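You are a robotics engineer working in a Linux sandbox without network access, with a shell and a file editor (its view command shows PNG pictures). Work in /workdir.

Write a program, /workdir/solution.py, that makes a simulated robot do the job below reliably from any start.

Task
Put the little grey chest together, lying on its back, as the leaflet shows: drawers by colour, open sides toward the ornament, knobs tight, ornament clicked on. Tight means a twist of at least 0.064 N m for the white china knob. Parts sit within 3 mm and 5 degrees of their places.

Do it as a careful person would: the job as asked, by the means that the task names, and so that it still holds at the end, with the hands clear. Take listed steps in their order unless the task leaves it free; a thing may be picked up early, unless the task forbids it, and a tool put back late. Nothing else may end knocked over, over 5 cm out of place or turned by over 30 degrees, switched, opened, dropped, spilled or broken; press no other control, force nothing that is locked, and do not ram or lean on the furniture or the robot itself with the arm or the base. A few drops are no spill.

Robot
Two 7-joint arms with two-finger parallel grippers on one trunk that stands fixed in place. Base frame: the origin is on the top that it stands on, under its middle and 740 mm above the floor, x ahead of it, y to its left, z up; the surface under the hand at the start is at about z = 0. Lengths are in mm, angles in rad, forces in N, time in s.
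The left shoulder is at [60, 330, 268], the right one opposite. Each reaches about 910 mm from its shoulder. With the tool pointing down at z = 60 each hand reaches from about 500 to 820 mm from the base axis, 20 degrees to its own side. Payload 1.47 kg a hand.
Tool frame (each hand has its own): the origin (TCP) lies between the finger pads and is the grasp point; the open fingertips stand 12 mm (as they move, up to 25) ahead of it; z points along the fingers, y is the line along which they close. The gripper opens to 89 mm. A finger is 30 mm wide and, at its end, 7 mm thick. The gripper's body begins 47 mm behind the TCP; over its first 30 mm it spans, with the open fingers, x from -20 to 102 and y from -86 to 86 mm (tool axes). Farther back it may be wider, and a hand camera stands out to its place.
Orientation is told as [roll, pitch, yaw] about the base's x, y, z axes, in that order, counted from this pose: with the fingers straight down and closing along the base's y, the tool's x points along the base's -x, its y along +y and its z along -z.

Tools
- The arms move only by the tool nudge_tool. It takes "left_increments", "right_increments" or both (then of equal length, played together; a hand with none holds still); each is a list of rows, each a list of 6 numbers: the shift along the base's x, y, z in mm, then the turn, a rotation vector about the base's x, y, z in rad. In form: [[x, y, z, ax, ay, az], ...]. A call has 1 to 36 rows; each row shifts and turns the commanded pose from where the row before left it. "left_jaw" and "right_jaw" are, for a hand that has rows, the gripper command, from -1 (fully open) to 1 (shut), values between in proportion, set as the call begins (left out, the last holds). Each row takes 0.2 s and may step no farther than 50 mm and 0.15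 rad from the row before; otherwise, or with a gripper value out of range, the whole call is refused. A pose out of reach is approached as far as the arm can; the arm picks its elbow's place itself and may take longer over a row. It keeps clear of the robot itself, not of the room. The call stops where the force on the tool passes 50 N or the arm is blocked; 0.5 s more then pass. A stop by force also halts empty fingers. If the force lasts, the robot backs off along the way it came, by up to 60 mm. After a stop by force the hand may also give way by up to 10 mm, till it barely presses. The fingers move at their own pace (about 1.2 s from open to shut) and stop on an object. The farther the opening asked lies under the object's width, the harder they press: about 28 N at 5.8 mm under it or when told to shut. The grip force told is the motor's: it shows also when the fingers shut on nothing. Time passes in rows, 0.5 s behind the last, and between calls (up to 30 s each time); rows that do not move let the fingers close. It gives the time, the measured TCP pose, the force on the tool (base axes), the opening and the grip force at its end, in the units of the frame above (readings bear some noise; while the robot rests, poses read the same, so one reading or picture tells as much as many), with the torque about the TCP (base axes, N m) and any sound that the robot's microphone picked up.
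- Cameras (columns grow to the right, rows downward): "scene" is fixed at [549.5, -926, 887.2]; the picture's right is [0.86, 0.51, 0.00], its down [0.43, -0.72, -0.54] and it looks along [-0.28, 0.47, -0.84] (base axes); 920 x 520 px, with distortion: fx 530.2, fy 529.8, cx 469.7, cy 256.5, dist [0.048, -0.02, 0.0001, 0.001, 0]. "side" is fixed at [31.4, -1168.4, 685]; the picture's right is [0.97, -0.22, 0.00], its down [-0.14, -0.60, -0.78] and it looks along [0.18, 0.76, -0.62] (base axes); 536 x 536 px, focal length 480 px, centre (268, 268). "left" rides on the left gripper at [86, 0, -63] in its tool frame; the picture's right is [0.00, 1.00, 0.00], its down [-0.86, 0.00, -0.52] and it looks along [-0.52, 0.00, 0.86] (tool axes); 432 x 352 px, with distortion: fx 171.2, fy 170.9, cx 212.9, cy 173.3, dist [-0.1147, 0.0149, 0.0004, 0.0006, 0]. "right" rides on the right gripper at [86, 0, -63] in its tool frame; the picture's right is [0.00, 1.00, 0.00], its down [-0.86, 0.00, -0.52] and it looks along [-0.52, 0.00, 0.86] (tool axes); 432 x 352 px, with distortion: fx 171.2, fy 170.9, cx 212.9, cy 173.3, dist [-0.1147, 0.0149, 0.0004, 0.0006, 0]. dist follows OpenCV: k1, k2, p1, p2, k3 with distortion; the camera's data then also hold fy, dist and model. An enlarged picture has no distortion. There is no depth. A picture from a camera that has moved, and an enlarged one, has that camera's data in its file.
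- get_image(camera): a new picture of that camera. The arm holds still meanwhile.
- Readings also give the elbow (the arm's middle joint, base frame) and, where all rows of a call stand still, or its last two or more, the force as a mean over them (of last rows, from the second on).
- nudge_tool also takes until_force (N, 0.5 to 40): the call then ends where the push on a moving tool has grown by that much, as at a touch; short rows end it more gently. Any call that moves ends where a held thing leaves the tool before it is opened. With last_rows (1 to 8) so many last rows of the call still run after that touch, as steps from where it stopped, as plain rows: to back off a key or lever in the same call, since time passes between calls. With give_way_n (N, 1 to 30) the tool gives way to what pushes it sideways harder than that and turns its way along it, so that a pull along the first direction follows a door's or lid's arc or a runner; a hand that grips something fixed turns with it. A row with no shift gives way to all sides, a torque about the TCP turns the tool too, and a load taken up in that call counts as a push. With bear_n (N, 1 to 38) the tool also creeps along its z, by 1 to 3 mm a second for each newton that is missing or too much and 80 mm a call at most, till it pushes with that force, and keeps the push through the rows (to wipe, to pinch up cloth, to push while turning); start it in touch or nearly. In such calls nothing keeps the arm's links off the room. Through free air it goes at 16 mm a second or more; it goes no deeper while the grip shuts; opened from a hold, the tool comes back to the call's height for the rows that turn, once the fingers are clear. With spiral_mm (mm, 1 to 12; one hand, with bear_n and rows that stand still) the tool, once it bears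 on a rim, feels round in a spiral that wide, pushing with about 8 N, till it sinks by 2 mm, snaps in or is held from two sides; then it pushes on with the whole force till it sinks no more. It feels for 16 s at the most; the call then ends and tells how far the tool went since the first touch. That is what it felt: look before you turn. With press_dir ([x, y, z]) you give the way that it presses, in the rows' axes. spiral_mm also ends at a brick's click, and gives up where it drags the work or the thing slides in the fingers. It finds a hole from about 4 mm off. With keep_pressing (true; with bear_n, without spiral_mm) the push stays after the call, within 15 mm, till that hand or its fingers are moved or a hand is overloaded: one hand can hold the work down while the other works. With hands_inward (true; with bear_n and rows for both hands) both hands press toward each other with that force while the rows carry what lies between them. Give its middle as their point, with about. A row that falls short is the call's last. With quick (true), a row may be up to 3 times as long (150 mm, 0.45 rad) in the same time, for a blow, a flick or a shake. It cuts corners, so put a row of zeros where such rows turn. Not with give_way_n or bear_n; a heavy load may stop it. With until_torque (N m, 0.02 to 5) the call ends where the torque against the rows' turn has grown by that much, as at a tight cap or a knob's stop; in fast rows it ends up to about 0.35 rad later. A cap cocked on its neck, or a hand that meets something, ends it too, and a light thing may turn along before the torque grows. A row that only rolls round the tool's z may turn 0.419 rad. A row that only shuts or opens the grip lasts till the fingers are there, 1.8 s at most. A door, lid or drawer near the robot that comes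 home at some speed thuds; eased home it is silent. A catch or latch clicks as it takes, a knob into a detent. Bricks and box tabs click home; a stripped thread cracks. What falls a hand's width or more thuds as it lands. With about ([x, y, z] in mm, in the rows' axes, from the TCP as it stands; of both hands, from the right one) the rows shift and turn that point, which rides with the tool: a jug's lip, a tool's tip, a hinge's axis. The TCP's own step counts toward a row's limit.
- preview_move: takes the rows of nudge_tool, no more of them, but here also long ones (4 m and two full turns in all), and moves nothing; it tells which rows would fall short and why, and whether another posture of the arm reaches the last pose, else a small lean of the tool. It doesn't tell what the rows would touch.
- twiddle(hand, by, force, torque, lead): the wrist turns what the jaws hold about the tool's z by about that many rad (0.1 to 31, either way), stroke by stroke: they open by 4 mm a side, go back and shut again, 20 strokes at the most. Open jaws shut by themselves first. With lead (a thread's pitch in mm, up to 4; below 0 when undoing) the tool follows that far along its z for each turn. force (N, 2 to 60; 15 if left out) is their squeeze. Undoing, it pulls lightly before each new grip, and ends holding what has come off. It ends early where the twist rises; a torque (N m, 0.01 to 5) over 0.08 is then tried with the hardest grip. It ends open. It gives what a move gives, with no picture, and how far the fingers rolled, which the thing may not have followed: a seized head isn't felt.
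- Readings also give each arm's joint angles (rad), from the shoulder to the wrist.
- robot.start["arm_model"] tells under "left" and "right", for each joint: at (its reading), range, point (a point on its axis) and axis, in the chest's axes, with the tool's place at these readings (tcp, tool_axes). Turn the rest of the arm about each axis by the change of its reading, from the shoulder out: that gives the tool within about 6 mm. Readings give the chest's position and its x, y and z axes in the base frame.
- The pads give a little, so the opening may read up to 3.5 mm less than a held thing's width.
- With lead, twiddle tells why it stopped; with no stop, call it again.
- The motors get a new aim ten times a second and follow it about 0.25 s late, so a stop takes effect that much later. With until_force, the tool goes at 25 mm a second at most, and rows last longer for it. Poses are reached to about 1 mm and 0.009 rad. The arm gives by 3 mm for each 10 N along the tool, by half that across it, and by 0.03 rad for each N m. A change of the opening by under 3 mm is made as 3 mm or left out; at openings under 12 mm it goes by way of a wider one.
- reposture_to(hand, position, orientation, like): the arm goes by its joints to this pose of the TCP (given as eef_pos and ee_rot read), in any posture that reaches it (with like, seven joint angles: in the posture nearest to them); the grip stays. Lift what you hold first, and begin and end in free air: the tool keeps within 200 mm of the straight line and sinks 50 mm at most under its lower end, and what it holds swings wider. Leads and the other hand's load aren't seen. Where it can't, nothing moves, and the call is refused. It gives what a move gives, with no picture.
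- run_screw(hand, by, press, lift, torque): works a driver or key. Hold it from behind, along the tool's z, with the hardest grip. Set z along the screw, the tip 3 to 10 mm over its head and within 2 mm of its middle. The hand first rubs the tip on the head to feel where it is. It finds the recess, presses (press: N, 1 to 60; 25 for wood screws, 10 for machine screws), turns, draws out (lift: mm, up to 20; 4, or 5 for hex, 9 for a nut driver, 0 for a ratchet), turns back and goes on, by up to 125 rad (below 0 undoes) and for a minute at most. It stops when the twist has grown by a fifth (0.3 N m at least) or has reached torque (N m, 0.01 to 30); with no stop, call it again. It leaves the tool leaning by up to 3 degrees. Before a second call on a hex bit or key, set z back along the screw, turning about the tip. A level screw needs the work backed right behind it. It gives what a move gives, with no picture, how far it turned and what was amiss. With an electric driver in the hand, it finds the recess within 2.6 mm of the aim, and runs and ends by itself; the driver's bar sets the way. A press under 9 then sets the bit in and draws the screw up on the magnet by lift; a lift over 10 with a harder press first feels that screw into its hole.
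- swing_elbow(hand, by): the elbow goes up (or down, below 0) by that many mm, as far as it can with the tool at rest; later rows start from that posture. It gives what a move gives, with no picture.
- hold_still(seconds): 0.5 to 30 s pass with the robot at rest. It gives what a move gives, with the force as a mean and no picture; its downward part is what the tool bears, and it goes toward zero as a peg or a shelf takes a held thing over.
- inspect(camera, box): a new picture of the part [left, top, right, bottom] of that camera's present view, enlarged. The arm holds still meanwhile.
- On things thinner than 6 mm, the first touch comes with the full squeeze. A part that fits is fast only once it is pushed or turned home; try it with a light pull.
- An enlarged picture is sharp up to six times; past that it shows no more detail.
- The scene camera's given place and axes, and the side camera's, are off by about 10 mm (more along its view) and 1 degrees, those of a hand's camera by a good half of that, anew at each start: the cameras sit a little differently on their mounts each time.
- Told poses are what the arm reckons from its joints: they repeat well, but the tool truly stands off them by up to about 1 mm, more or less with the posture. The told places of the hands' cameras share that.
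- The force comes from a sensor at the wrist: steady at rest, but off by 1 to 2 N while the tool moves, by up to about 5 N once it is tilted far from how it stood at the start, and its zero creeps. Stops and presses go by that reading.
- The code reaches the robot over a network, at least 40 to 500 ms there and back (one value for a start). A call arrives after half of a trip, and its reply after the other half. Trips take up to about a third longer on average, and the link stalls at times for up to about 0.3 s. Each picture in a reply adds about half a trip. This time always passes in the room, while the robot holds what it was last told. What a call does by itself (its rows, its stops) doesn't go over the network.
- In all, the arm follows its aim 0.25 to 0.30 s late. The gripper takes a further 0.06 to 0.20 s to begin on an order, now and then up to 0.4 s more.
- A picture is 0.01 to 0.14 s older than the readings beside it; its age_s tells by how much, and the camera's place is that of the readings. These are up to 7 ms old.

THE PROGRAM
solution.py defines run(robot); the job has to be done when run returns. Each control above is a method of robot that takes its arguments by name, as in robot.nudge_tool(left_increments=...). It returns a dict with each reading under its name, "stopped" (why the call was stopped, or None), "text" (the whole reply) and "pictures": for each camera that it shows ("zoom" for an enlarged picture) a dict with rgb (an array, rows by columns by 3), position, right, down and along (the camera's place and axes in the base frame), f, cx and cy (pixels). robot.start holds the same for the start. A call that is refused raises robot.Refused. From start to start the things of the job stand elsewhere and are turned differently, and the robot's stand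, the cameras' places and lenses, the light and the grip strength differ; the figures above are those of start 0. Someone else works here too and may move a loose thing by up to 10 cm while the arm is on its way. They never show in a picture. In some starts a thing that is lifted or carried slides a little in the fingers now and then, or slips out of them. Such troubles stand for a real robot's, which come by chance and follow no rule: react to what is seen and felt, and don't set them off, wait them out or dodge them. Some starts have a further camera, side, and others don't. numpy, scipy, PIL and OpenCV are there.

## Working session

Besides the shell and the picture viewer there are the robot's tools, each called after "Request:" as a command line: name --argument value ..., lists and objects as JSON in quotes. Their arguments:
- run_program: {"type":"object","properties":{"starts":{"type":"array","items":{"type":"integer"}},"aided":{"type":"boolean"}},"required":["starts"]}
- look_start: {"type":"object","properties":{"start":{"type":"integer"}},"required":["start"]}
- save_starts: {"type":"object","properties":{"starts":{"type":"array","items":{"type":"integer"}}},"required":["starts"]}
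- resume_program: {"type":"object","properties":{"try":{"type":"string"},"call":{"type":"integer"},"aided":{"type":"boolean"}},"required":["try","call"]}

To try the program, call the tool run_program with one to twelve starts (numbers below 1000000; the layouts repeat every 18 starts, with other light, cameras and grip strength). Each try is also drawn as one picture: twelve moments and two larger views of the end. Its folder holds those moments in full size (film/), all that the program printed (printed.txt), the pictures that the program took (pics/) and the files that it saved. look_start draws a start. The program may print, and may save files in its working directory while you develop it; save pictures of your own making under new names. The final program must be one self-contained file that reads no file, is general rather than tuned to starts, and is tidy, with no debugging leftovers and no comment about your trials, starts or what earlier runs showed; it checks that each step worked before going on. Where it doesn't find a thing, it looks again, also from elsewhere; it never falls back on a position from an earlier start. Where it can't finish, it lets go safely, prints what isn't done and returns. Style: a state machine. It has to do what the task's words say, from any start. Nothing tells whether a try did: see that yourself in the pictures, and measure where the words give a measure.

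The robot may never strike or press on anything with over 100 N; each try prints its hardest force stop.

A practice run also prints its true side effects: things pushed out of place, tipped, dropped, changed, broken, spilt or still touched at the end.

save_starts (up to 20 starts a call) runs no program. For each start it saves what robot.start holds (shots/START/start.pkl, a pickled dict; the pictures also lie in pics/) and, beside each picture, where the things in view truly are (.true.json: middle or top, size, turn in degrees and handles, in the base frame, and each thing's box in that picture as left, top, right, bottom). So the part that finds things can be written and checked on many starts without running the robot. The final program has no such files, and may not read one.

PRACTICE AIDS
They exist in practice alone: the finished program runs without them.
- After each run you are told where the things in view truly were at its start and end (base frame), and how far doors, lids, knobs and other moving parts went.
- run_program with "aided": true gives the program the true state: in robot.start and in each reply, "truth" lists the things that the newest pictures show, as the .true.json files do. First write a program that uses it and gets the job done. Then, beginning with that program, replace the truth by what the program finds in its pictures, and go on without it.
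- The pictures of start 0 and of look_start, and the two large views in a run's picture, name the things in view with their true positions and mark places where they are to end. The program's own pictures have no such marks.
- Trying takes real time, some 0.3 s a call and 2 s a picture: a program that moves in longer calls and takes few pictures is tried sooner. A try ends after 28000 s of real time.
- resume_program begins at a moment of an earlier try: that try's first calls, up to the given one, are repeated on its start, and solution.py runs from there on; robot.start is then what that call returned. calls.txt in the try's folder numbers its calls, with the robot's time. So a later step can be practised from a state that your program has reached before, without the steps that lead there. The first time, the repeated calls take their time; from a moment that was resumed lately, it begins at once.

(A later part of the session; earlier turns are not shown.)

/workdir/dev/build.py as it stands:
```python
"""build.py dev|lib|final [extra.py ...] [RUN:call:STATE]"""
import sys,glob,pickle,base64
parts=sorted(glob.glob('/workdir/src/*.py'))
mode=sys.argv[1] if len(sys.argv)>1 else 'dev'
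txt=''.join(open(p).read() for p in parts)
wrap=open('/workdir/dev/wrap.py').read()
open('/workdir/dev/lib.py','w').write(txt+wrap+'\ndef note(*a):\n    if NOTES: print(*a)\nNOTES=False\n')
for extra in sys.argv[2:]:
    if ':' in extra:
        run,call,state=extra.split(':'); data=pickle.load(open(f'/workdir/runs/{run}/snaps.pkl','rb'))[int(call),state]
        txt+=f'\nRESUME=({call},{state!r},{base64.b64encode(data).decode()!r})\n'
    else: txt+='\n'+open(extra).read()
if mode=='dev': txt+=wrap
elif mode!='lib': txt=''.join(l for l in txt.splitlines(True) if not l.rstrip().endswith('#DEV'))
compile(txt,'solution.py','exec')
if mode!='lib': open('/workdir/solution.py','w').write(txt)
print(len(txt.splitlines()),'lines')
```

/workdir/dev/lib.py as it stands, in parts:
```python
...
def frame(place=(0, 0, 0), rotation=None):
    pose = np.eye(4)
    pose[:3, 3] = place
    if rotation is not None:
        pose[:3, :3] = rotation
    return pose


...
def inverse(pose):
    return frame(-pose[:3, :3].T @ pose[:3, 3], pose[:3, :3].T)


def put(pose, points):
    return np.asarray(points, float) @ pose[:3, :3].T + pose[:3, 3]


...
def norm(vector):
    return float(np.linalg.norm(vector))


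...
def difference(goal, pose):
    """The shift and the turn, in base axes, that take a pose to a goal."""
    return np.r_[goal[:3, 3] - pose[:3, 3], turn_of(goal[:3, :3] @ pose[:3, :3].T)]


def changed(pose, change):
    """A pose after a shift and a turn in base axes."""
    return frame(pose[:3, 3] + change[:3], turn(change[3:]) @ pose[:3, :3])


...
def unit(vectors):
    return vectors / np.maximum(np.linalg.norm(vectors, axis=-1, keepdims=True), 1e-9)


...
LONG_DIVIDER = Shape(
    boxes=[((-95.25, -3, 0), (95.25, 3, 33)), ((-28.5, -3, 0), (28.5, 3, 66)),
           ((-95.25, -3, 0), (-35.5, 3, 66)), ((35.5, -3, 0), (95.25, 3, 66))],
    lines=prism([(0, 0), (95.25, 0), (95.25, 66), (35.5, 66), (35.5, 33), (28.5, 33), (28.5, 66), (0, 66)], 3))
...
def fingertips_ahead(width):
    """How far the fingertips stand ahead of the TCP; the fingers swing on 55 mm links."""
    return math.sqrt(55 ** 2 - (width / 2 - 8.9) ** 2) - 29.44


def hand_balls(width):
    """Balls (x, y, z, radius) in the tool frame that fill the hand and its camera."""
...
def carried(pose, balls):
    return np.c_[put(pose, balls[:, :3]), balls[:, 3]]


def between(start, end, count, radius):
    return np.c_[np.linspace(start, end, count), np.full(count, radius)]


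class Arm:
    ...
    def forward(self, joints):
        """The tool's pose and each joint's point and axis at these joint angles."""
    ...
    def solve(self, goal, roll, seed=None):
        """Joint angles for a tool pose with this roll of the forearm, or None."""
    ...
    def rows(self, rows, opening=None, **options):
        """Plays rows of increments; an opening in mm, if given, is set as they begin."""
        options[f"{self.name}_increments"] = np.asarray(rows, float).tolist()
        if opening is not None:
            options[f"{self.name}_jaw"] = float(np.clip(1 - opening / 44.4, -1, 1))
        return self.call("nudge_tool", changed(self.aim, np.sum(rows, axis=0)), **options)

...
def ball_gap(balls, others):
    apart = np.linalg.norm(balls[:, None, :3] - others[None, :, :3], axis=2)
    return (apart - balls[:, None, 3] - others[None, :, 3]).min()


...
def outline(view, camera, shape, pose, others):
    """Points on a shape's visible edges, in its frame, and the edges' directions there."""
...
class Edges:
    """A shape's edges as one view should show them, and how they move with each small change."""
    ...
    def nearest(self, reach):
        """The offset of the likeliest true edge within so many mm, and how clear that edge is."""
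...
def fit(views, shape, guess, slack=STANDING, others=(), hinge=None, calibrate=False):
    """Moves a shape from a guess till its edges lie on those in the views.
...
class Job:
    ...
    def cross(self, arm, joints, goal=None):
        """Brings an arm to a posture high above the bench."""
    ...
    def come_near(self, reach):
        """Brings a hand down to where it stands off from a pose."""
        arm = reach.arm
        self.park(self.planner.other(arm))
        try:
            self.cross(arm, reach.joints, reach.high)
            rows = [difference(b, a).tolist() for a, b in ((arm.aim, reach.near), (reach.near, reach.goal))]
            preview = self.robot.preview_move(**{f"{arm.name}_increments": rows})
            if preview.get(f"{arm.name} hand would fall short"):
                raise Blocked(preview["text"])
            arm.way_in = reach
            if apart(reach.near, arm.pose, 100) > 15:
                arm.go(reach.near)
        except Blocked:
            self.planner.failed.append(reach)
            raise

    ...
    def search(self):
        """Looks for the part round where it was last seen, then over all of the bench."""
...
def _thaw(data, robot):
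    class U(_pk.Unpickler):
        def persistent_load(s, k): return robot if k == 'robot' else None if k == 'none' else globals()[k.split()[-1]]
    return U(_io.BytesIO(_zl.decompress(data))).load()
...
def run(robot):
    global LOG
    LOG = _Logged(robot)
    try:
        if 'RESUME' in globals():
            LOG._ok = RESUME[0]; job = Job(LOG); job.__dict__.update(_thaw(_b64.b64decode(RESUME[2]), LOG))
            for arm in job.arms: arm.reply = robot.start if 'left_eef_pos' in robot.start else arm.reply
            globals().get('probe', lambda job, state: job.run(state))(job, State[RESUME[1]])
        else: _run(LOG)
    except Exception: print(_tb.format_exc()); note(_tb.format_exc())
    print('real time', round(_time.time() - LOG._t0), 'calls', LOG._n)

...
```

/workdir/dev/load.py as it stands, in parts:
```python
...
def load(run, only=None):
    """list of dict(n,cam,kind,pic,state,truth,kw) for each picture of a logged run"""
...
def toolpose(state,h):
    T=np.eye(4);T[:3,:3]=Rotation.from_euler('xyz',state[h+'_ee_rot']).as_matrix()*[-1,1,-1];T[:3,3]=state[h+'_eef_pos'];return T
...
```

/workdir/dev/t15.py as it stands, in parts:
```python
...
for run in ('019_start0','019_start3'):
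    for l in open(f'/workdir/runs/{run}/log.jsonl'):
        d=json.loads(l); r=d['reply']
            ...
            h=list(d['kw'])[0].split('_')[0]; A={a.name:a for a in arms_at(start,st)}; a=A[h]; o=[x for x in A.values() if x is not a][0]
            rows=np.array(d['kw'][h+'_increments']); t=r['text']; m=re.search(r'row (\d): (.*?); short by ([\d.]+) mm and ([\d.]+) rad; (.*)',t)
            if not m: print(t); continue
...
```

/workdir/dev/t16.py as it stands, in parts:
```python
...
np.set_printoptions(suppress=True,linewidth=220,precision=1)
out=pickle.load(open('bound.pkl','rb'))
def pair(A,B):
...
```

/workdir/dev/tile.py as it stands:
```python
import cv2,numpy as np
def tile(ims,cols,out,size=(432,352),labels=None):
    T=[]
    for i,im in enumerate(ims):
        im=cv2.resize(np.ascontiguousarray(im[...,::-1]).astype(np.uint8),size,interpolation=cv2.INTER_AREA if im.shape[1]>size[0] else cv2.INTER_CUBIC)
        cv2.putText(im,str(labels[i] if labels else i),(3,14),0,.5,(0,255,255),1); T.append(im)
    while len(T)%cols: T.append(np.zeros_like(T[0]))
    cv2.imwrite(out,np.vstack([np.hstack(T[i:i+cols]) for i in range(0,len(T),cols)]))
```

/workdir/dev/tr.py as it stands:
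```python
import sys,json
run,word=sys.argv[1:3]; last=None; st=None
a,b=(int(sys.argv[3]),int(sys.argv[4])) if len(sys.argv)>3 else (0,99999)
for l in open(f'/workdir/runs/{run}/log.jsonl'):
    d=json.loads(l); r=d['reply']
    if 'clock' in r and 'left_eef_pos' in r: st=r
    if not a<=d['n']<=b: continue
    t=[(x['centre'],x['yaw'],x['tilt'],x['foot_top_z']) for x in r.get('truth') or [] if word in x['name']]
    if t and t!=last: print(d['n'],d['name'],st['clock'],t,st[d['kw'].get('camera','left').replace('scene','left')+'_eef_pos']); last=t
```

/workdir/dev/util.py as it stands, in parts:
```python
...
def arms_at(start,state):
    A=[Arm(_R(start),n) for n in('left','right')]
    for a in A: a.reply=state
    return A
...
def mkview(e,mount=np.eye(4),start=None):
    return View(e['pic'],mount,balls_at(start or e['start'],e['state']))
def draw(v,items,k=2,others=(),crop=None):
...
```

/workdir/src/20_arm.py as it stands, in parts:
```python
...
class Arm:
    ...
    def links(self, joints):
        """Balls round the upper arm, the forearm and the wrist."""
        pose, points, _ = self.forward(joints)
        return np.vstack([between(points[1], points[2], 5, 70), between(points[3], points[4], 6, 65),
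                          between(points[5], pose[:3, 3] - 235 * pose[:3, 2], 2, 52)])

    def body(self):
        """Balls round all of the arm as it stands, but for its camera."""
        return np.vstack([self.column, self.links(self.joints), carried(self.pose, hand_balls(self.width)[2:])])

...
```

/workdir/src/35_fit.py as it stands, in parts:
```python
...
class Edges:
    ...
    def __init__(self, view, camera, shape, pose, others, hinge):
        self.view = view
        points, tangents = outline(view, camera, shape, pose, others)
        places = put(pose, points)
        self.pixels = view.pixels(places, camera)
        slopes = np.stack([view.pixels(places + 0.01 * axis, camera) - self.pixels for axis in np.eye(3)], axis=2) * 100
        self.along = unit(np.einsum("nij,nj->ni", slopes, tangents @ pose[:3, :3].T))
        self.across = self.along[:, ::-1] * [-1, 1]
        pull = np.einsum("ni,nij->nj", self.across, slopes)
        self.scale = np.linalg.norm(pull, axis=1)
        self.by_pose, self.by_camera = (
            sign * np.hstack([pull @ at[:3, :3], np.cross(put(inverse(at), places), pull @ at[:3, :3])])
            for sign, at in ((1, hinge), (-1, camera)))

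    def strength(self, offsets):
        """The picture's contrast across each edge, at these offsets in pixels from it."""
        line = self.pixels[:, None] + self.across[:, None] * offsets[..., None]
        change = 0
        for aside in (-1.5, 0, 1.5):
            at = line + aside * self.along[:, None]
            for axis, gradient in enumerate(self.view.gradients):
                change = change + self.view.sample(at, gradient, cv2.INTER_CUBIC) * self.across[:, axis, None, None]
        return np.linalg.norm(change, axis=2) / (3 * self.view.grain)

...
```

```bash
cd /workdir/dev && cat > t17.py <<'EOF'
from util import *
import collections
from scipy.optimize import least_squares, differential_evolution
np.set_printoptions(suppress=True,linewidth=220,precision=1)
out=pickle.load(open('bound.pkl','rb'))
def minnorm(a,q,goal):
    for _ in range(12):
        F,pts,ax=a.forward(q); e=difference(goal,F)*[1,1,1,300,300,300]
        if norm(e)<.5: break
        J=np.hstack([np.cross(ax,F[:3,3]-pts),ax*300]); q=q+J@np.linalg.solve(J.T@J+25*np.eye(6),e)
    return q
import re
for run in ('018_start53','018_start46'):
    for l in open(f'/workdir/runs/{run}/log.jsonl'):
        d=json.loads(l); r=d['reply']
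        if d['name']=='start': start=r; st=r; continue
        if d['name']=='preview_move' and 'refused' not in r:
            h=list(d['kw'])[0].split('_')[0]; A={a.name:a for a in arms_at(start,st)}; a=A[h]; o=[x for x in A.values() if x is not a][0]
            rows=np.array(d['kw'][h+'_increments']); t=r['text']; m=re.search(r'row (\d): (.*?); short by ([\d.]+) mm and ([\d.]+) rad; (.*)',t)
            if not m: continue
            k=int(m[1])-1; T=a.pose; q=a.joints
            for i in range(k+1):
                f=1 if i<k else max(0,1-float(m[3])/max(norm(rows[i][:3]),1e-6))
                for s in np.linspace(0,f,14)[1:]: q=minnorm(a,q,changed(T,rows[i]*s))
                T=changed(T,rows[i]*f)
            out.append(dict(run=run,n=1000+d['n'],h=h,k=2,why=m[2],T=T,q=q,qo=o.joints,start=start,st=st))
        elif 'left_eef_pos' in r: st=r
S=[]
for o in out:
    if 'meet' not in o['why'] or 83<=o['n']<=118 or abs(o['q'][4])>3.1 or o['q'][3]>3.2: continue
    A={a.name:a for a in arms_at(o['start'],o['st'])}; a=A[o['h']]; b=[x for x in A.values() if x is not a][0]
    S.append((o,a,b,a.forward(o['q']),b.forward(o['qo']),carried(o['T'],hand_balls(60 if o['n']>1000 else 89))))
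def fixed(arm,F,p):
    _,pts,ax=F; s=pts[1]; u=unit(pts[2]-pts[1])
    return np.vstack([between(arm.base+20*Z,s,7,p[0]),between(s+p[1]*ax[1],s+p[1]*ax[1]+p[9]*u,2,p[2]),between(s-p[3]*ax[1],s-p[3]*ax[1]+p[10]*u,2,p[4]),between(pts[1],pts[2],5,p[5])])
def moving(F,hand,p):
    T,pts,ax=F
    return np.vstack([hand,between(pts[5]+p[6]*ax[5],pts[5]+p[11]*ax[5],2,p[7]),between(T[:3,3]-235*T[:3,2],T[:3,3]-300*T[:3,2],2,p[8])])
def res(p): return np.array([min(ball_gap(moving(Fa,h,p),fixed(a,Fa,p)) if o['n']>118 else 99,ball_gap(moving(Fa,h,p),fixed(b,Fb,p))) for o,a,b,Fa,Fb,h in S])
best=None
for seed in range(4):
    p0=np.array([75,40,70,40,70,65,30,45,45,30,30,-30.])+np.random.default_rng(seed).normal(0,8,12)
    r=least_squares(lambda p: np.r_[res(p),(p-p0)*.05],p0,loss='soft_l1',f_scale=6,diff_step=1e-2,max_nfev=25); print(r.cost,r.x)
    if best is None or r.cost<best.cost: best=r
e=res(best.x); print(np.percentile(e,[1,5,25,50,75,95,99]))
for (o,a,*_),x in zip(S,e):
    if x>14 or o['n']>1000: print(o['h'],o['n'],round(x),o['T'][:3,3].round(),o['q'])
EOF
OMP_NUM_THREADS=1 timeout 500 python t17.py
```

```text
9560.476847146356 [ 75.4  41.   66.1  12.6  72.9  39.8  56.5  23.4  31.   74.2 183.7 -90.8]
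9013.699474997751 [  75.4   42.1   66.3   55.9   56.    45.9 -134.6    0.6   39.4  104.6   79.9  -43.2]
9047.409713224959 [ 75.   34.5  71.4  42.5  63.3  74.6  27.7  40.3  10.   62.   72.6 -54.8]
9114.606096985714 [ 75.   35.5  71.3  51.1  58.7  70.    7.2  46.9  17.6  68.4  77.9 -49.2]
[-24.5 -17.7  -6.2  -0.2   7.6  18.7  27.1]
right 25 26 [196. 215. 110.] [ 1.1  0.4  0.2  1.8 -0.1  0.9  2. ]
right 26 18 [196. 215. 110.] [ 1.1  0.4  0.2  1.8 -0.1  0.9  0.5]
right 28 20 [196. 215. 110.] [ 1.2  0.4  0.2  1.8 -0.1  0.9 -2.4]
right 29 34 [210. 203. 240.] [ 1.1  0.3  0.3  1.7 -0.1  1.2  1.9]
right 31 23 [242. 177. 240.] [ 1.1  0.2  0.2  1.7 -0.   1.2 -1.1]
right 37 23 [116. 186. 110.] [ 1.   0.4  0.5  2.  -0.2  0.8  2.2]
right 122 14 [ 197. -330.   25.] [-0.3 -0.2  0.3  2.9  0.1  0.9  1.4]
right 128 36 [ 256. -330.   25.] [ 0.2 -0.5 -0.4  3.2 -0.5  0.5 -1.2]
right 130 14 [ 197. -330.   25.] [ 0.3 -0.2 -0.4  2.9 -0.1  0.9 -1.4]
right 132 17 [ 256. -330.   25.] [ 0.5 -0.6 -0.9  3.1 -0.9  0.6 -2.4]
right 255 16 [ 204. -330.  125.] [-1.7 -1.1  1.2  2.7 -2.4 -1.3  0.9]
right 258 19 [ 236. -330.  125.] [-1.2 -0.6  0.8  2.7 -2.6 -0.9 -0.2]
right 266 26 [ 225. -330.  125.] [-0.6 -0.4  0.5  2.7 -2.9 -0.8 -2.6]
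left 26 17 [ 195. -216.  110.] [ 1.2  0.4  0.2  1.8 -0.1  0.9  0.5]
left 27 19 [ 195. -216.  110.] [ 1.1  0.4  0.2  1.8 -0.1  0.9  2. ]
left 28 19 [ 195. -216.  110.] [ 1.1  0.4  0.2  1.8 -0.1  0.9  3.4]
left 29 25 [ 242. -177.  240.] [ 1.1  0.2  0.2  1.7 -0.   1.2 -1.1]
left 31 27 [ 211. -203.  240.] [ 1.1  0.3  0.3  1.7 -0.1  1.2  1.9]
left 122 14 [197. 330.  25.] [ 0.3 -0.2 -0.4  2.9 -0.1  0.9 -1.4]
left 130 14 [197. 330.  25.] [-0.3 -0.2  0.3  2.9  0.1  0.9  1.4]
left 132 28 [267. 330.  25.] [-0.6 -0.5  0.9  3.1  0.9  0.6  2.4]
left 148 15 [254. 330.  80.] [-0.5 -1.   0.7  3.1  0.7  1.   2.4]
left 250 19 [238. 330.  80.] [-1.8 -1.5  1.3  2.9 -1.9 -1.6  1.9]
left 254 15 [213. 330. 125.] [-0.8 -0.5  0.6  2.8 -2.8 -0.9 -1.4]
left 259 15 [215. 330. 125.] [-1.5 -0.5  1.3  2.6 -2.7 -1.   0. ]
left 263 19 [204. 330. 125.] [-1.7 -1.1  1.2  2.7 -2.4 -1.3  0.9]
left 266 26 [250. 330. 125.] [-1.9 -1.5  1.1  2.8 -2.  -1.6  2. ]
left 267 19 [216. 330. 125.] [-1.9 -1.6  1.2  2.8 -2.2 -1.8  1.9]
left 1270 -2 [204. 284. 110.] [ 1.5 -0.7 -0.8  2.8  2.6 -0.9 -0.6]
left 1273 -1 [204. 284. 110.] [ 1.4 -0.6 -0.7  2.8  2.6 -0.9  2.5]
left 1383 0 [ 251. -278.  201.] [ 1.2  0.6  0.   1.3 -0.   1.3  1.8]
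left 1386 0 [ 251. -278.  201.] [ 1.2  0.6  0.   1.3 -0.   1.3  1.3]
left 1389 -1 [ 238. -281.  158.] [ 1.3  0.6  0.   1.4 -0.   1.2  0.8]
left 1392 1 [ 243. -280.  176.] [ 1.3  0.6 -0.   1.3  0.   1.2  2.3]
```

```bash
cd /workdir; sed -n 14,56p runs/018_start42/notes.txt | cut -c1-200; python dev/tr.py 018_start42 "long" 55 125 | cut -c1-200; cat dev/t14.py dev/tile.py
```

```text
   chest 0.93 147 [-1.083 -0.768 -0.364 -0.     0.    -0.   ]
[136s n67 c64 r156] AIM long divider
   held 0.68 115 [ 0.268  1.845  5.785 -0.003 -0.021 -0.001]
   held 0.94 365 [ 3.133  1.758 -0.582  0.005  0.039  0.003]
   chest 0.96 620 [ 0.201 -0.389  0.287 -0.001  0.003  0.002]
   held 0.92 132 [ 4.516  1.504 -3.794  0.009  0.022  0.002]
   held 0.91 382 [ 2.588  1.517 -4.792  0.008 -0.003 -0.   ]
   chest 0.96 662 [-0.171  0.153  0.38  -0.001  0.003 -0.001]
[142s n75 c72 r166] INSERT long divider
   aimed [ 0.1 -0.1  3.6  4.  -7.8 -0.8] [ 0.2 -1.2  4.1] [0.08 0.23 0.04]
   first False [-0.7  0.1 -0.5  2.   1.2 -0.8] [-0.2 -0.3  0.1] [ 0.05 -0.03  0.  ]
[149s n80 c77 r174] AIM long divider
   held 0.92 127 [ 1.17   1.799 -3.823  0.008 -0.025 -0.001]
   held 0.89 374 [-0.157  1.817 -6.236  0.007 -0.063  0.   ]
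   chest 0.95 628 [ 0.291 -0.162  0.351 -0.001  0.003  0.   ]
[150s n85 c82 r178] INSERT long divider
   aimed [ 0.1 -0.2  4.4  0.5 -1.8  3.1] [-0.1  0.1  4.4] [ 0.22  0.29 -0.08]
   first True [-1.9  0.7 -2.6  2.4  3.2  4. ] [2.  0.1 5.3] [ 0.19  0.22 -0.08]
   down [ -4.2   1.  -33.5   6.4  12.3   4.7] [-0.8 -0.6  1. ] [ 0.09 -0.13  0.02] True
   wiggle [ -6.3   0.8 -33.7   5.4  17.3   8.7] [ 0.9 -0.7  5.5]
[166s n91 c88 r198] AIM long divider
   held 0.73 126 [-2.528  1.624  1.218  0.007 -0.117  0.001]
   held 0.77 331 [-7.906  1.613 -2.204  0.006 -0.207  0.003]
   chest 0.95 565 [-0.046 -0.168  0.417 -0.001  0.002  0.001]
   held 0.88 118 [-10.271   1.495  -2.362   0.006  -0.238   0.004]
   held 0.94 311 [-16.882   1.388  -3.022   0.007  -0.324   0.006]
   chest 0.94 518 [ 0.336  0.017  0.218 -0.001  0.002 -0.   ]
   held 0.94 114 [-16.582   1.376  -3.151   0.005  -0.324   0.007]
   held 0.91 311 [-17.157   1.532  -3.429   0.006  -0.329   0.007]
   chest 0.95 488 [ 0.038 -0.109  0.289 -0.     0.002 -0.   ]
[171s n106 c103 r214] INSERT long divider
   aimed [ 0.2  1.1  2.2 -0.   2.  -2.9] [-0.4 -0.6 -0.1] [ 0.08 -0.06  0.03]
   first True [ 0.   0.8 -3.6 -0.   2.  -2.9] [-0.1 -0.6 -0.3] [ 0.08 -0.02  0.03]
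   down [ -1.8   2.  -34.3  -0.   -2.   -3.9] [ 0.2 -0.4  0.6] [ 0.12 -0.02  0.  ] True
   wiggle [ -2.5   1.1 -38.4   1.9  -6.    2.4] [0.3 0.2 4.5]
[189s n115 c112 r233] CHECK long divider
   press None 33.16 [-0.1 -0.7  0.9] []
   press 15 36.76 [-6.3  0.1 11.6] []
!!! check: the top of the long divider is 37 mm off its level
[200s n122 c119 r248] RECOVER long divider
[200s n122 c119 r248] FINISH long divider
!!! finish: the right hand fell short: out of reach
55 preview_move 121.5 [([467.0, -663.0, 41.0], -85.0, 0, [8.0, 74.0])] [11.0, 706.5, 330.0]
62 nudge_tool 130.7 [([467.0, -663.0, 41.0], -85.0, 1, [8.0, 74.0])] [10.9, 706.5, 330.1]
63 nudge_tool 132.8 [([467.0, -663.0, 126.0], -85.0, 1, [92.0, 159.0])] [10.9, 706.5, 330.1]
64 nudge_tool 134.0 [([466.0, -663.0, 197.0], -85.0, 0, [164.0, 230.0])] [10.9, 706.5, 330.1]
65 reposture_to 135.9 [([320.0, -399.0, 198.0], -6.0, 0, [164.0, 231.0])] [10.9, 706.6, 330.1]
66 preview_move 135.9 [([320.0, -400.0, 198.0], -5.0, 0, [164.0, 231.0])] [10.9, 706.6, 330.1]
68 nudge_tool 140.0 [([318.0, -399.0, 116.0], -5.0, 1, [82.0, 151.0])] [10.9, 706.5, 330.1]
72 nudge_tool 141.5 [([315.0, -399.0, 107.0], -5.0, 1, [72.0, 142.0])] [10.9, 706.5, 330.1]
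76 nudge_tool 143.3 [([316.0, -399.0, 104.0], -6.0, 0, [70.0, 137.0])] [10.9, 706.5, 330.0]
77 nudge_tool 144.1 [([316.0, -400.0, 103.0], -6.0, 1, [69.0, 137.0])] [10.9, 706.5, 330.0]
78 nudge_tool 144.9 [([316.0, -399.0, 103.0], -5.0, 1, [69.0, 137.0])] [10.9, 706.5, 330.0]
79 nudge_tool 147.9 [([316.0, -399.0, 99.0], -6.0, 3, [61.0, 137.0])] [10.9, 706.5, 330.1]
80 nudge_tool 148.9 [([315.0, -399.0, 107.0], -6.0, 3, [69.0, 145.0])] [10.9, 706.5, 330.1]
82 nudge_tool 149.9 [([315.0, -399.0, 108.0], -5.0, 2, [71.0, 144.0])] [10.9, 706.5, 330.1]
86 nudge_tool 151.5 [([316.0, -399.0, 103.0], -6.0, 1, [69.0, 137.0])] [10.9, 706.5, 330.0]
87 nudge_tool 152.3 [([316.0, -398.0, 103.0], -5.0, 1, [69.0, 137.0])] [10.9, 706.5, 330.0]
88 nudge_tool 155.5 [([316.0, -399.0, 97.0], -5.0, 4, [57.0, 137.0])] [10.9, 706.5, 330.0]
89 nudge_tool 159.9 [([313.0, -399.0, 71.0], -5.0, 22, [4.0, 137.0])] [10.9, 706.5, 330.1]
90 nudge_tool 164.0 [([315.0, -400.0, 70.0], -5.0, 22, [4.0, 136.0])] [10.9, 706.5, 330.0]
91 nudge_tool 166.4 [([313.0, -399.0, 108.0], -5.0, 22, [41.0, 175.0])] [10.9, 706.5, 330.1]
93 nudge_tool 167.7 [([309.0, -398.0, 118.0], -6.0, 20, [55.0, 181.0])] [10.9, 706.5, 330.1]
98 nudge_tool 169.4 [([313.0, -399.0, 115.0], -5.0, 12, [63.0, 168.0])] [10.9, 706.5, 330.0]
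100 inspect 169.4 [([313.0, -399.0, 116.0], -5.0, 12, [63.0, 168.0])] [312.2, -398.8, 151.9]
103 nudge_tool 170.9 [([316.0, -399.0, 115.0], -5.0, 8, [70.0, 161.0])] [10.9, 706.5, 330.0]
107 nudge_tool 172.5 [([316.0, -400.0, 112.0], -5.0, 7, [67.0, 157.0])] [10.9, 706.5, 330.1]
108 nudge_tool 173.3 [([316.0, -399.0, 111.0], -5.0, 7, [66.0, 156.0])] [10.9, 706.5, 330.1]
109 nudge_tool 174.2 [([316.0, -400.0, 111.0], -5.0, 7, [66.0, 156.0])] [10.9, 706.5, 330.1]
112 nudge_tool 178.6 [([316.0, -400.0, 105.0], -5.0, 7, [60.0, 150.0])] [10.9, 706.5, 330.1]
113 nudge_tool 182.9 [([315.0, -400.0, 77.0], -5.0, 17, [17.0, 137.0])] [10.9, 706.5, 330.1]
114 nudge_tool 186.9 [([316.0, -400.0, 74.0], -5.0, 20, [10.0, 137.0])] [10.9, 706.5, 330.0]
115 nudge_tool 188.8 [([315.0, -399.0, 70.0], -5.0, 22, [4.0, 137.0])] [10.9, 706.5, 330.1]
117 nudge_tool 191.4 [([315.0, -400.0, 71.0], -5.0, 22, [4.0, 137.0])] [10.9, 706.5, 330.1]
118 nudge_tool 192.6 [([315.0, -400.0, 70.0], -5.0, 22, [4.0, 137.0])] [10.9, 706.5, 330.1]
119 nudge_tool 193.8 [([315.0, -401.0, 94.0], -5.0, 22, [28.0, 161.0])] [10.9, 706.5, 330.1]
120 nudge_tool 194.6 [([315.0, -401.0, 94.0], -5.0, 22, [28.0, 160.0])] [10.9, 706.5, 330.1]
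121 nudge_tool 197.8 [([315.0, -400.0, 77.0], -5.0, 21, [12.0, 142.0])] [10.9, 706.5, 330.1]
122 nudge_tool 200.5 [([319.0, -402.0, 74.0], -4.0, 20, [10.0, 138.0])] [10.9, 706.5, 330.0]
123 nudge_tool 202.7 [([318.0, -401.0, 167.0], -4.0, 20, [103.0, 231.0])] [10.9, 706.5, 330.1]
from util import *
np.set_printoptions(suppress=True,linewidth=200,precision=3)
es=load('/workdir/runs/016_start53',lambda e:e['n']>55)
print([(e['n'],e['kind']) for e in es])
M=frame([-2.05,-1.27,-6.38],turn(np.array([-6.1,11.4,-5.6])/1e3))
ims=[]
for grp in (es[1:4],es[4:7]):
    V=[mkview(e,M) for e in grp]; T=toolpose(grp[0]['state'],'right')
    held=inverse(grip_on(LONG_DIVIDERS,0)); hinge=T@frame(Z*(fingertips_ahead(6)-6))
    for z0,sl in ((0,2.5),(0,7),(5,5),(6,2.5)):
        f=fit(V,LONG_DIVIDER,T@frame(Z*z0)@held,np.array([.6,.4,sl,.004,.04,.003]),hinge=hinge)
        print(z0,sl,round(f.support,3),f.count,difference(inverse(T)@f.pose,held))
    if not ims: ims=[draw(v,[(LONG_DIVIDER,f.pose)],2) for v in V]
tile(ims,3,'/workdir/v/a.png',(640,520))
import cv2,numpy as np
def tile(ims,cols,out,size=(432,352),labels=None):
    T=[]
    for i,im in enumerate(ims):
        im=cv2.resize(np.ascontiguousarray(im[...,::-1]).astype(np.uint8),size,interpolation=cv2.INTER_AREA if im.shape[1]>size[0] else cv2.INTER_CUBIC)
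        cv2.putText(im,str(labels[i] if labels else i),(3,14),0,.5,(0,255,255),1); T.append(im)
    while len(T)%cols: T.append(np.zeros_like(T[0]))
    cv2.imwrite(out,np.vstack([np.hstack(T[i:i+cols]) for i in range(0,len(T),cols)]))
```

```bash
cd /workdir; head -13 runs/018_start42/notes.txt | cut -c1-200; cd dev; cat > t14.py <<'EOF'
from util import *
np.set_printoptions(suppress=True,linewidth=200,precision=3)
def thaw(run,call,state):
    d=pickle.load(open(f'/workdir/runs/{run}/snaps.pkl','rb'))[call,state]
    return lib._thaw(d,None)
if __name__=='__main__':
  J=thaw('018_start42',64,'AIM'); arm=J['arm']
  es=load('/workdir/runs/018_start42',lambda e:66<e['n']<76)
  ims=[]
  for e in es[1:]:
    v=mkview(e,arm.mount); T=toolpose(e['state'],'right')
    ims.append(draw(v,[(LONG_DIVIDER,T@arm.held)],2))
  tile(ims,3,'/workdir/v/a.png',(640,520))
EOF
OMP_NUM_THREADS=1 python t14.py
```

```text
[0s n0 c0 r0] SURVEY 
   chest [0.592 0.528 0.291] [0.809 0.662]
   mount right 9 0.85 0.75 [ 4.67 -1.76 -1.96] [ 0.3  9.3 -3.8] [ 319.14 -401.09   -0.  ]
   refused it found no way there; nothing moved
   refused it found no way there; nothing moved
   refused it found no way there; nothing moved
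   mount left 4 0.87 0.83 [ 6.32  0.3  -3.71] [ 0.6 -1.8 -3.3] [ 320.32 -400.09   -0.02]
[79s n49 c46 r119] NEXT 
[79s n49 c46 r119] PICK long divider
   errand right [-0.69  0.18 -0.    1.79  0.    1.18  0.79] 20 28 False
   seen 1.0 126 [ 0.74  -0.86  -0.146  0.    -0.005 -0.   ]
   grip 5.9 0.98 [-0.16 -0.35  0.04] [-0.6 -0.3  0.5]
[134s n64 c61 r153] CARRY long divider
```

View /workdir/v/a.png

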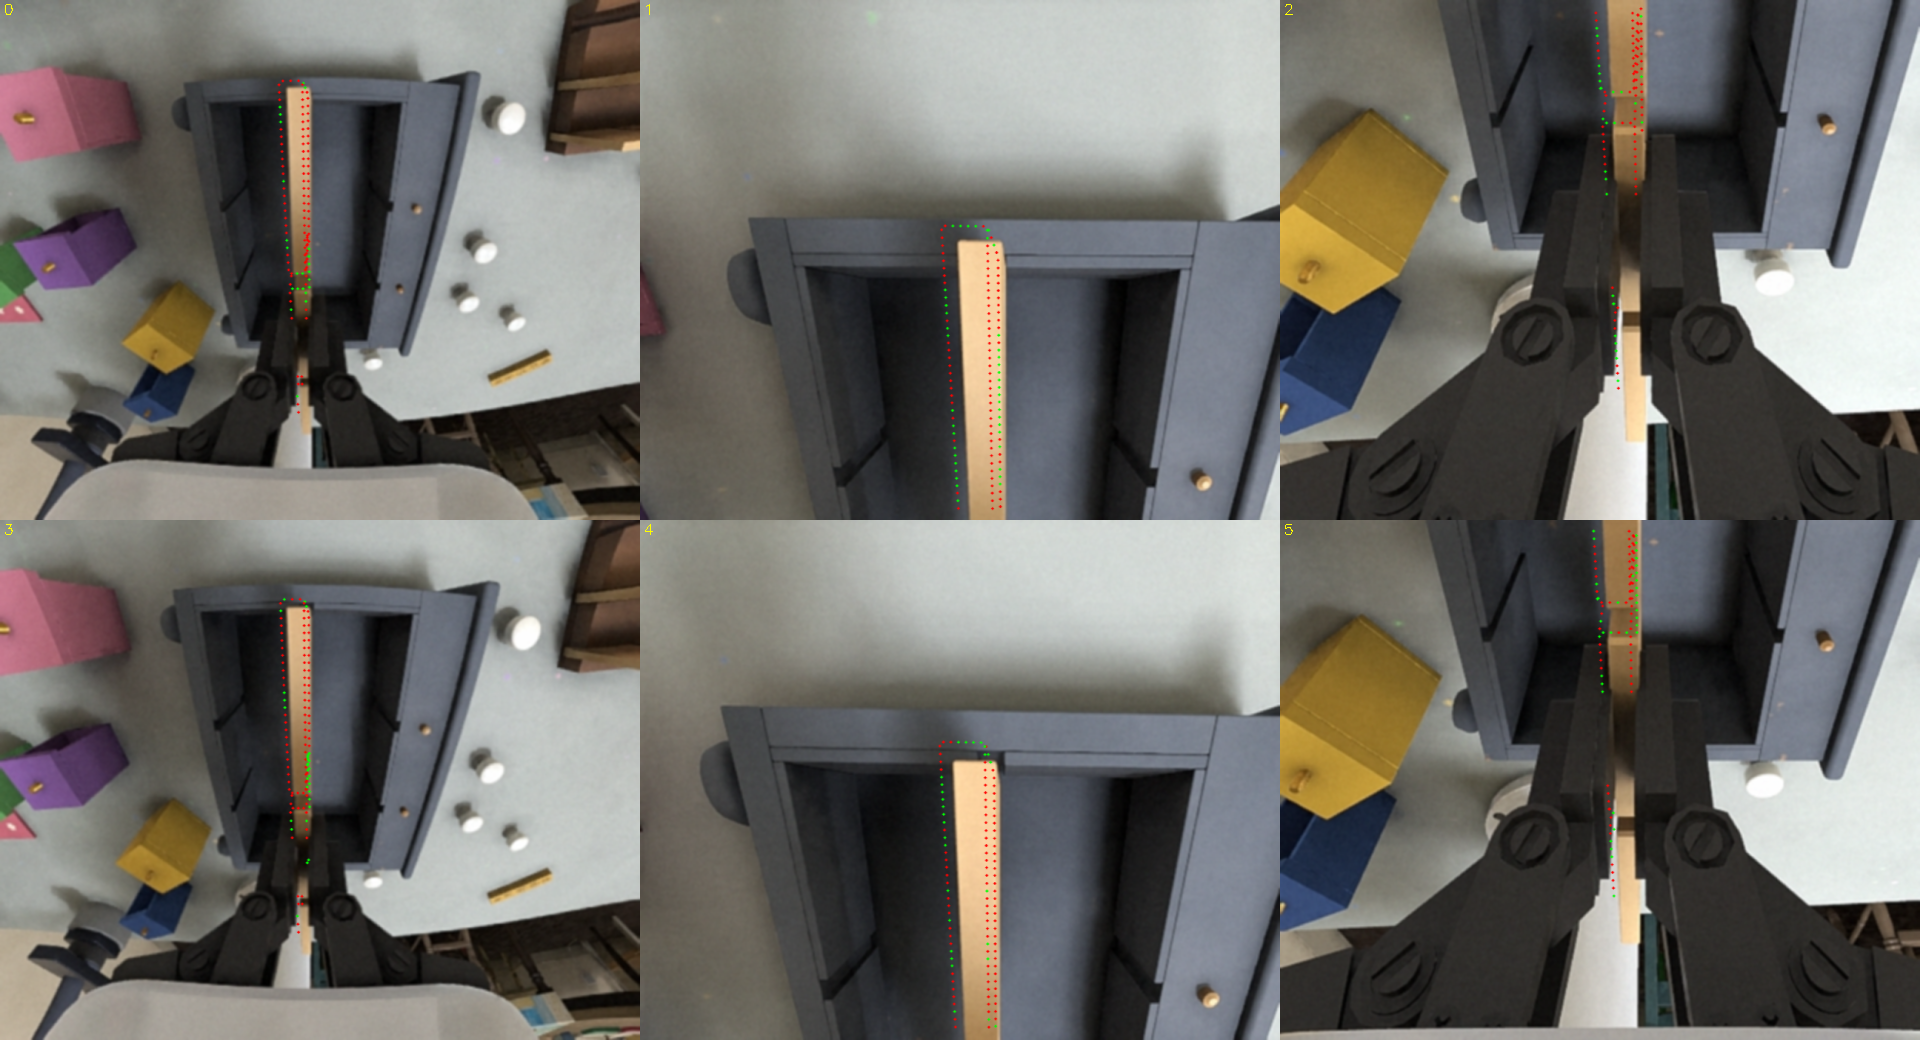

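```bash
cd /workdir; grep -c wiggle runs/01[678]*/notes.txt; grep -h -A12 "INSERT.*divider" runs/018_start38/notes.txt | cut -c1-150 | head -70; ls runs/016_start53 runs/017_start46
```

```text
runs/018_start38/notes.txt:0
runs/018_start42/notes.txt:2
runs/018_start46/notes.txt:0
runs/018_start53/notes.txt:0
[162s n74 c71 r197] INSERT long divider
   aimed [-0.2  0.2  2.6 -0.7 -0.3 -3. ] [0.3 0.1 0. ] [-0.01  0.03  0.  ]
   first True [ 0.1  0.1 -3.4 -2.7 -0.3 -3. ] [ 0.1  0.1 -0.1] [0.01 0.01 0.01]
   down [ -0.2  -0.1 -48.3  -2.7  -0.3  -2. ] [0.4 0.1 0. ] [0.04 0.03 0.02] False
[176s n80 c77 r212] CHECK long divider
   press None -1.54 [0.1 0.2 1.2] []
[183s n83 c80 r217] NEXT long divider
[183s n83 c80 r217] PICK right short divider
   errand right [ 0.79 -0.03 -0.    2.05  0.    1.13 -0.6 ] 20 28 False
   seen 0.99 80 [ 0.37  -0.805  0.105 -0.     0.002 -0.007]
   grip 6.1 0.97 [-0.01 -0.24  0.34] [0.5 0.  0.3]
[203s n95 c92 r239] CARRY right short divider
   chest 0.9 237 [-0.428  0.749 -0.39   0.     0.    -0.001]
--
[211s n102 c99 r252] INSERT right short divider
   aimed [0.1 0.4 2.8 3.  1.2 1.5] [ 0.6 -0.3  0.1] [0.06 0.08 0.  ]
   first True [ 0.1  0.5 -4.4  3.   1.2  1.5] [ 0.4 -0.2  0.2] [0.02 0.02 0.01]
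   down [  0.1   0.3 -44.9   3.    1.2   1.5] [ 0.4 -0.3  0. ] [0.05 0.04 0.01] False
[223s n107 c104 r264] CHECK right short divider
   press None -1.34 [ 0.2 -0.8  1.1] []
[231s n110 c107 r269] NEXT right short divider
[231s n110 c107 r269] PICK left short divider
   errand right [ 0.71  0.04  0.    1.96  0.    1.14 -0.66] 28 28 False
   seen 1.0 57 [ 0.644 -0.987  0.074 -0.001  0.001 -0.002]
   grip 6.1 1.0 [-0.32 -0.02 -0.16] [ 0.3 -0.1  0.3]
[252s n123 c120 r289] CARRY left short divider
   chest 0.92 261 [ 0.014 -0.099 -0.314  0.     0.    -0.001]
--
[258s n130 c127 r300] INSERT left short divider
   aimed [-0.4  0.   2.8  1.4  1.1 -0.3] [ 0.4 -0.1 -0.2] [0.02 0.05 0.  ]
   first False [ 0.7 -0.1 -2.1 -0.6 -4.  -0.2] [0.8 2.3 1.8] [ 0.11 -0.01  0.03]
[265s n133 c130 r307] AIM left short divider
   held 0.91 93 [ 0.764  0.577 -4.16   0.01  -0.018  0.003]
   held 0.84 364 [ 2.108  0.777 -1.742  0.008  0.014  0.003]
   chest 0.91 983 [ 0.054 -0.04   0.324 -0.002  0.002 -0.001]
[266s n138 c135 r312] INSERT left short divider
   aimed [-0.2 -0.3  2.5 -4.4  0.3 -0.4] [ 0.2 -0.4 -0.1] [0.06 0.03 0.  ]
   first False [ 0.9  0.  -2.4 -4.4 -1.7 -0.4] [0.5 1.4 0.9] [ 0.08 -0.02  0.03]
[272s n141 c138 r318] AIM left short divider
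   held 0.9 98 [ 5.182  0.581 -2.073  0.011  0.047  0.002]
   held 0.79 384 [ 2.17   1.067 -2.533  0.008  0.015  0.004]
   chest 0.9 988 [-0.007 -0.051  0.578 -0.003  0.002  0.   ]
[274s n146 c143 r323] INSERT left short divider
   aimed [-0.1  0.7  2.6  3.6  1.2  0.1] [ 0.  -0.3  0.3] [ 0.04 -0.01  0.  ]
   first False [ 0.6  0.7 -0.8  3.6  1.2  0.1] [0.2 0.2 0.9] [0.04 0.02 0.01]
[282s n152 c149 r332] AIM left short divider
   held 0.93 83 [ 0.955  0.093 -4.78   0.009 -0.02   0.006]
   held 0.82 382 [ 3.614  0.841 -0.924  0.008  0.034  0.003]
   chest 0.93 987 [ 0.132  0.104  0.506 -0.003  0.003 -0.   ]
   held 0.88 93 [ 4.019  0.418 -3.004  0.01   0.026  0.003]
   held 0.84 343 [ 2.154  0.499 -1.936  0.006  0.012  0.006]
   chest 0.93 987 [-0.244 -0.094  0.506 -0.003  0.002  0.   ]
[286s n162 c159 r343] INSERT left short divider
   aimed [ 0.1 -0.6  2.9 -3.4 -3.1 -0.6] [ 0.2 -0.1  0.1] [0.02 0.03 0.  ]
   first False [ 1.3 -0.3 -2.8 -1.4 -3.1 -1.6] [-0.3  0.7  1. ] [ 0.06  0.04 -0.03]
[292s n165 c162 r349] AIM left short divider
   held 0.88 81 [ 4.676  0.049 -3.36   0.008  0.032  0.006]
   held 0.82 362 [ 2.053  0.574 -2.288  0.008  0.012  0.006]
   chest 0.92 990 [ 0.012 -0.015  0.474 -0.003  0.002  0.   ]
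[294s n170 c167 r355] INSERT left short divider
   aimed [0.7 0.2 2.4 2.6 0.2 3. ] [ 0.2 -0.1  0.1] [0.02 0.03 0.  ]
   first True [ 1.7  0.1 -3.8  2.6  0.2  3. ] [-0.1  0.4  0.6] [ 0.09  0.04 -0.02]
   down [  1.4   0.2 -45.5   2.6   2.2   1. ] [0.1 0.  0.2] [ 0.06  0.02 -0.04] False
[309s n178 c175 r373] CHECK left short divider
   press None -1.24 [ 0.2 -0.5  1.5] []
[317s n181 c178 r380] NEXT left short divider
[317s n181 c178 r380] PICK green drawer
   errand left [-0.59 -0.43 -0.    2.42  0.    1.15 -1.59] 28 28 False
   seen 0.92 59 [ 0.081 -0.727  0.011  0.001  0.001 -0.   ]
   grip 56.6 0.98 [-0.43 -0.18 -0.16] [0.  0.3 0.1]
runs/016_start53:
calls.txt
film
film.png
log.jsonl
pics
printed.txt
solution.py

runs/017_start46:
calls.txt
film
film.png
log.jsonl
printed.txt
solution.py
```

```bash
cd /workdir/dev; cat > t18.py <<'EOF'
from util import *
import re
np.set_printoptions(suppress=True,linewidth=200,precision=2)
def groups(runs,word):
    """first AIM of each part: (run, part name, arm, [views' entries])"""
    for run in runs:
        snaps=pickle.load(open(f'/workdir/runs/{run}/snaps.pkl','rb')); seen=set()
        L=re.findall(r'\[\d+s n(\d+) c(\d+) r\d+\] (\w+) (.*)',open(f'/workdir/runs/{run}/notes.txt').read())
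        for (n,c,st,name),(n2,*_) in zip(L,L[1:]):
            if st=='AIM' and word in name and name not in seen and (word!='drawer' or 'knob' not in name):
                seen.add(name); J=lib._thaw(snaps[int(c),'AIM'],None)
                es=load('/workdir/runs/'+run,lambda e:int(n)<e['n']<=int(n2))
                k=[i for i,e in enumerate(es) if e['kind']!='zoom']+[len(es)]
                yield run,name,J,es[k[0]:k[1]]
RUNS=['018_start38','018_start42','018_start46','018_start53']
if __name__=='__main__':
  for run,name,J,es in groups(RUNS,'divider'):
    arm=J['arm']; part=J['part']; T=toolpose(es[0]['state'],arm.name); hinge=T@frame(Z*(fingertips_ahead(6)-6))
    V=[mkview(e,arm.mount) for e in es]
    for v in V: v.range[:]=1e4
    f=fit(V,part.kind.shape,T@arm.held,np.array([2.1,2.1,.1,.002,.002,.004]),hinge=hinge)
    s=f'{run[-2:]} {name[:7]:8} noslip {difference(inverse(T)@f.pose,arm.held)*[1,1,1,1e3,1e3,1e3]} s{f.support:.2f} '
    for v in V:
        E=Edges(v,v.pose,part.kind.shape,f.pose,(),f.pose); o,c=E.nearest(.8); p,t=outline(v,v.pose,part.kind.shape,f.pose,())
        m=(abs(t[:,0])>.9)&(p[:,2]>65)&(c>.5)&(p[:,0]*np.sign((inverse(f.pose)@v.pose)[0,3])>17)
        out=o*np.sign(E.by_pose[:,1])*np.sign(p[:,1])
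        s+=' | %.2f %.2f px sc %.1f'%(np.median(out[m&(p[:,1]>0)]),np.median(out[m&(p[:,1]<0)]),np.median(E.scale[m])) if m.sum()>3 else ' | -'
    g=fit(V,part.kind.shape,f.pose,np.array([2.1,.5,4,.002,.04,.004]),hinge=hinge)
    print(s,'\n      free',difference(inverse(T)@g.pose,arm.held)*[1,1,1,1e3,1e3,1e3],'s%.2f'%g.support)
EOF
OMP_NUM_THREADS=1 python t18.py 2>&1 | grep -v -i warn
```

```text
38 long di  noslip [ 2.49 -0.3  -0.11  0.7   1.91 -0.45] s0.90  | 0.12 0.46 px sc 2.7 | 0.72 0.29 px sc 5.2 | 0.38 0.62 px sc 4.0 
      free [ 2.04 -0.38 -0.97  1.46 -6.51 -0.2 ] s0.91
38 right s  noslip [-0.4   0.88 -0.04  5.93  0.73 -1.38] s0.76  | 1.11 -0.18 px sc 2.2 | 0.23 0.97 px sc 6.8 | 1.14 0.70 px sc 5.5 
      free [ 0.88  0.54 -1.85  8.42  6.01  2.08] s0.82
38 left sh  noslip [-0.65  1.32 -0.04  2.48  0.17 -2.59] s0.83  | 0.96 -0.01 px sc 2.2 | 0.33 1.05 px sc 6.9 | 1.15 0.63 px sc 5.5 
      free [ 1.34  0.74 -2.22  8.41 11.54  0.2 ] s0.83
42 long di  noslip [-1.62  1.72  0.    0.72 -0.81  2.64] s0.71  | 0.36 0.33 px sc 2.2 | 1.67 -0.03 px sc 4.5 | -0.09 0.02 px sc 3.8 
      free [ -2.19   1.71   0.29   0.1  -10.75   2.15] s0.74
46 long di  noslip [-0.33  0.08 -0.15  0.01  2.5   3.76] s0.92  | 0.01 0.42 px sc 2.9 | 0.55 0.31 px sc 5.4 | 0.42 0.22 px sc 4.2 
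      free [-0.87  0.07 -1.14  0.   -8.37  3.86] s0.92
46 right s  noslip [ 1.8  -0.03 -0.02  1.86  0.1   2.41] s0.89  | 0.80 -0.27 px sc 2.3 | 0.11 0.89 px sc 7.2 | 0.53 0.76 px sc 5.7 
      free [ 1.69 -0.1  -1.43  3.01 -6.87  2.73] s0.90
46 left sh  noslip [ 1.31 -0.22 -0.02  1.83 -0.2   2.15] s0.86  | 0.80 -0.37 px sc 2.3 | 0.08 0.82 px sc 7.1 | 0.49 0.64 px sc 5.7 
      free [ 1.06 -0.34 -1.17  2.97 -7.96  3.41] s0.88
53 long di  noslip [ 1.3  -1.13 -0.07  0.72  0.22  0.06] s0.87  | 0.05 -0.04 px sc 2.1 | -0.07 0.07 px sc 4.4 | 0.12 0.21 px sc 3.7 
      free [ 0.97 -1.19 -0.7   1.46 -6.74  0.12] s0.86
53 right s  noslip [-0.19  0.93 -0.02  3.76  0.38 -3.31] s0.88  | -0.30 0.41 px sc 1.8 | 0.40 0.66 px sc 6.5 | -0.48 1.27 px sc 5.4 
      free [ -0.6    0.8   -0.45   6.02 -11.19  -3.27] s0.88
53 left sh  noslip [ 0.13  0.93 -0.02  1.91 -0.13 -4.6 ] s0.86  | -0.35 0.45 px sc 1.8 | 0.12 0.12 px sc 6.5 | -0.44 0.85 px sc 5.4 
      free [-0.34  0.89 -0.09  2.76 -5.66 -4.65] s0.89
```

```bash
cd /workdir && python - <<'EOF'
import re
p='src/35_fit.py'; s=open(p).read()
old=s[s.index("        self.by_pose, self.by_camera = ("):s.index("    def strength")]
new='''        self.by_pose, self.by_camera = self.slope(places, pull, hinge), -self.slope(places, pull, camera)

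    def slope(self, places, pull, axes):
        """Pixels for each mm along and rad about these axes; a slope too faint to be trusted is left out."""
        local = pull @ axes[:3, :3]
        local[abs(local) < 0.12 * self.scale[:, None]] = 0
        return np.hstack([local, np.cross(put(inverse(axes), places), local)])

'''
s=s.replace(old,new); open(p,'w').write(s)
p='src/20_arm.py'; s=open(p).read()
s=s.replace('''        """Balls round all of the arm as it stands, but for its camera."""
        return np.vstack([self.column, self.links(self.joints), carried(self.pose, hand_balls(self.width)[2:])])''',
'''        """Balls round all of the arm as it stands, but for its camera and the slit that it sees through."""
        hand = hand_balls(max(self.width, 20))[2:]
        return np.vstack([self.column, self.links(self.joints), carried(self.pose, hand)])''')
open(p,'w').write(s)
EOF
python dev/build.py lib; cd dev; cat > t19.py <<'EOF'
from t18 import *
K=np.array([1,1,1,1e3,1e3,1e3])
ims=[]
for run,name,J,es in groups(RUNS,'divider'):
    arm=J['arm']; part=J['part']; T=toolpose(es[0]['state'],arm.name); hinge=T@frame(Z*(fingertips_ahead(6)-6))
    V=[mkview(e,arm.mount) for e in es]; sh=part.kind.shape
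    f=fit(V,sh,T@arm.held,np.array([2.1,2.1,.1,.001,.002,.004]),hinge=hinge)
    g=fit(V,sh,f.pose,np.array([2.1,.5,4,.001,.04,.004]),hinge=hinge)
    w=fit(V[:1],sh,f.pose,np.array([2.1,.5,4,.001,.04,.004]),hinge=hinge)
    print(f'{run[-2:]} {name[:7]:8} noslip {difference(inverse(T)@f.pose,arm.held)*K} s{f.support:.2f} free',difference(inverse(T)@g.pose,arm.held)*K,'s%.2f'%g.support,'wide',difference(inverse(T)@w.pose,arm.held)*K)
    if len(ims)<6 and run[-2:] in('38','42') and not name.startswith('left') and (run[-2:],name[0])!=('38','l'): ims+=[draw(v,[(sh,g.pose)],2) for v in V]
tile(ims,3,'/workdir/v/a.png',(640,520))
EOF
OMP_NUM_THREADS=1 python t19.py
```

```text
1497 lines
38 long di  noslip [ 2.43 -0.26 -0.06  0.16  0.43 -0.41] s0.90 free [ 1.88 -0.3  -0.88  0.31 -9.3  -0.14] s0.91 wide [ 1.94 -0.46 -0.69  0.25 -8.88  1.35]
38 right s  noslip [-0.47  1.26 -0.02  0.32  0.11 -1.1 ] s0.81 free [ -1.23   1.25  -0.49   0.66 -10.44  -1.1 ] s0.83 wide [-1.22  0.81  0.09  0.35 -9.57  0.23]
38 left sh  noslip [-0.78  1.43 -0.01  0.63 -0.86 -2.3 ] s0.83 free [-1.1   1.41 -0.65  1.09 -7.71 -2.35] s0.86 wide [-0.86  1.07 -0.24  0.71 -6.85 -0.62]
42 long di  noslip [-1.61  1.73  0.01  0.37 -0.78  2.68] s0.71 free [ -2.23   1.7    0.34   0.11 -11.2    2.18] s0.75 wide [ -2.31   1.53   0.53   0.67 -13.66   2.15]
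46 long di  noslip [-0.84  0.08 -0.02  0.01  0.27  3.74] s0.90 free [ -1.     0.07  -1.09  -0.01 -10.43   3.87] s0.93 wide [-0.99 -0.1  -1.06 -0.02 -9.42  5.41]
46 right s  noslip [ 1.7   0.07  0.    0.56 -0.69  2.1 ] s0.88 free [ 1.61  0.04 -1.34  1.09 -7.47  2.33] s0.89 wide [ 2.02 -0.19 -1.29  0.64 -6.68  2.15]
46 left sh  noslip [ 1.22 -0.14  0.    0.58 -0.92  1.99] s0.87 free [ 0.95 -0.21 -1.07  1.08 -8.89  3.08] s0.87 wide [ 1.2  -0.44 -0.8   0.66 -7.82  2.7 ]
53 long di  noslip [ 1.24 -1.09 -0.06  0.12 -0.19  0.05] s0.87 free [ 0.96 -1.11 -0.69  0.24 -6.96  0.13] s0.86 wide [ 0.9  -1.19 -0.67  0.17 -9.79  1.04]
53 right s  noslip [-0.2   1.13 -0.01  0.99  0.26 -4.34] s0.83 free [-0.4   1.08 -0.59  1.82 -9.69 -4.41] s0.87 wide [-0.29  0.89  0.18  1.37 -8.95 -2.71]
53 left sh  noslip [ 0.12  1.01 -0.02  0.65 -0.23 -4.82] s0.83 free [ 0.18  0.98 -0.45  1.2  -1.71 -4.95] s0.83 wide [ 0.04  0.77  0.03  0.74 -1.04 -3.28]
```

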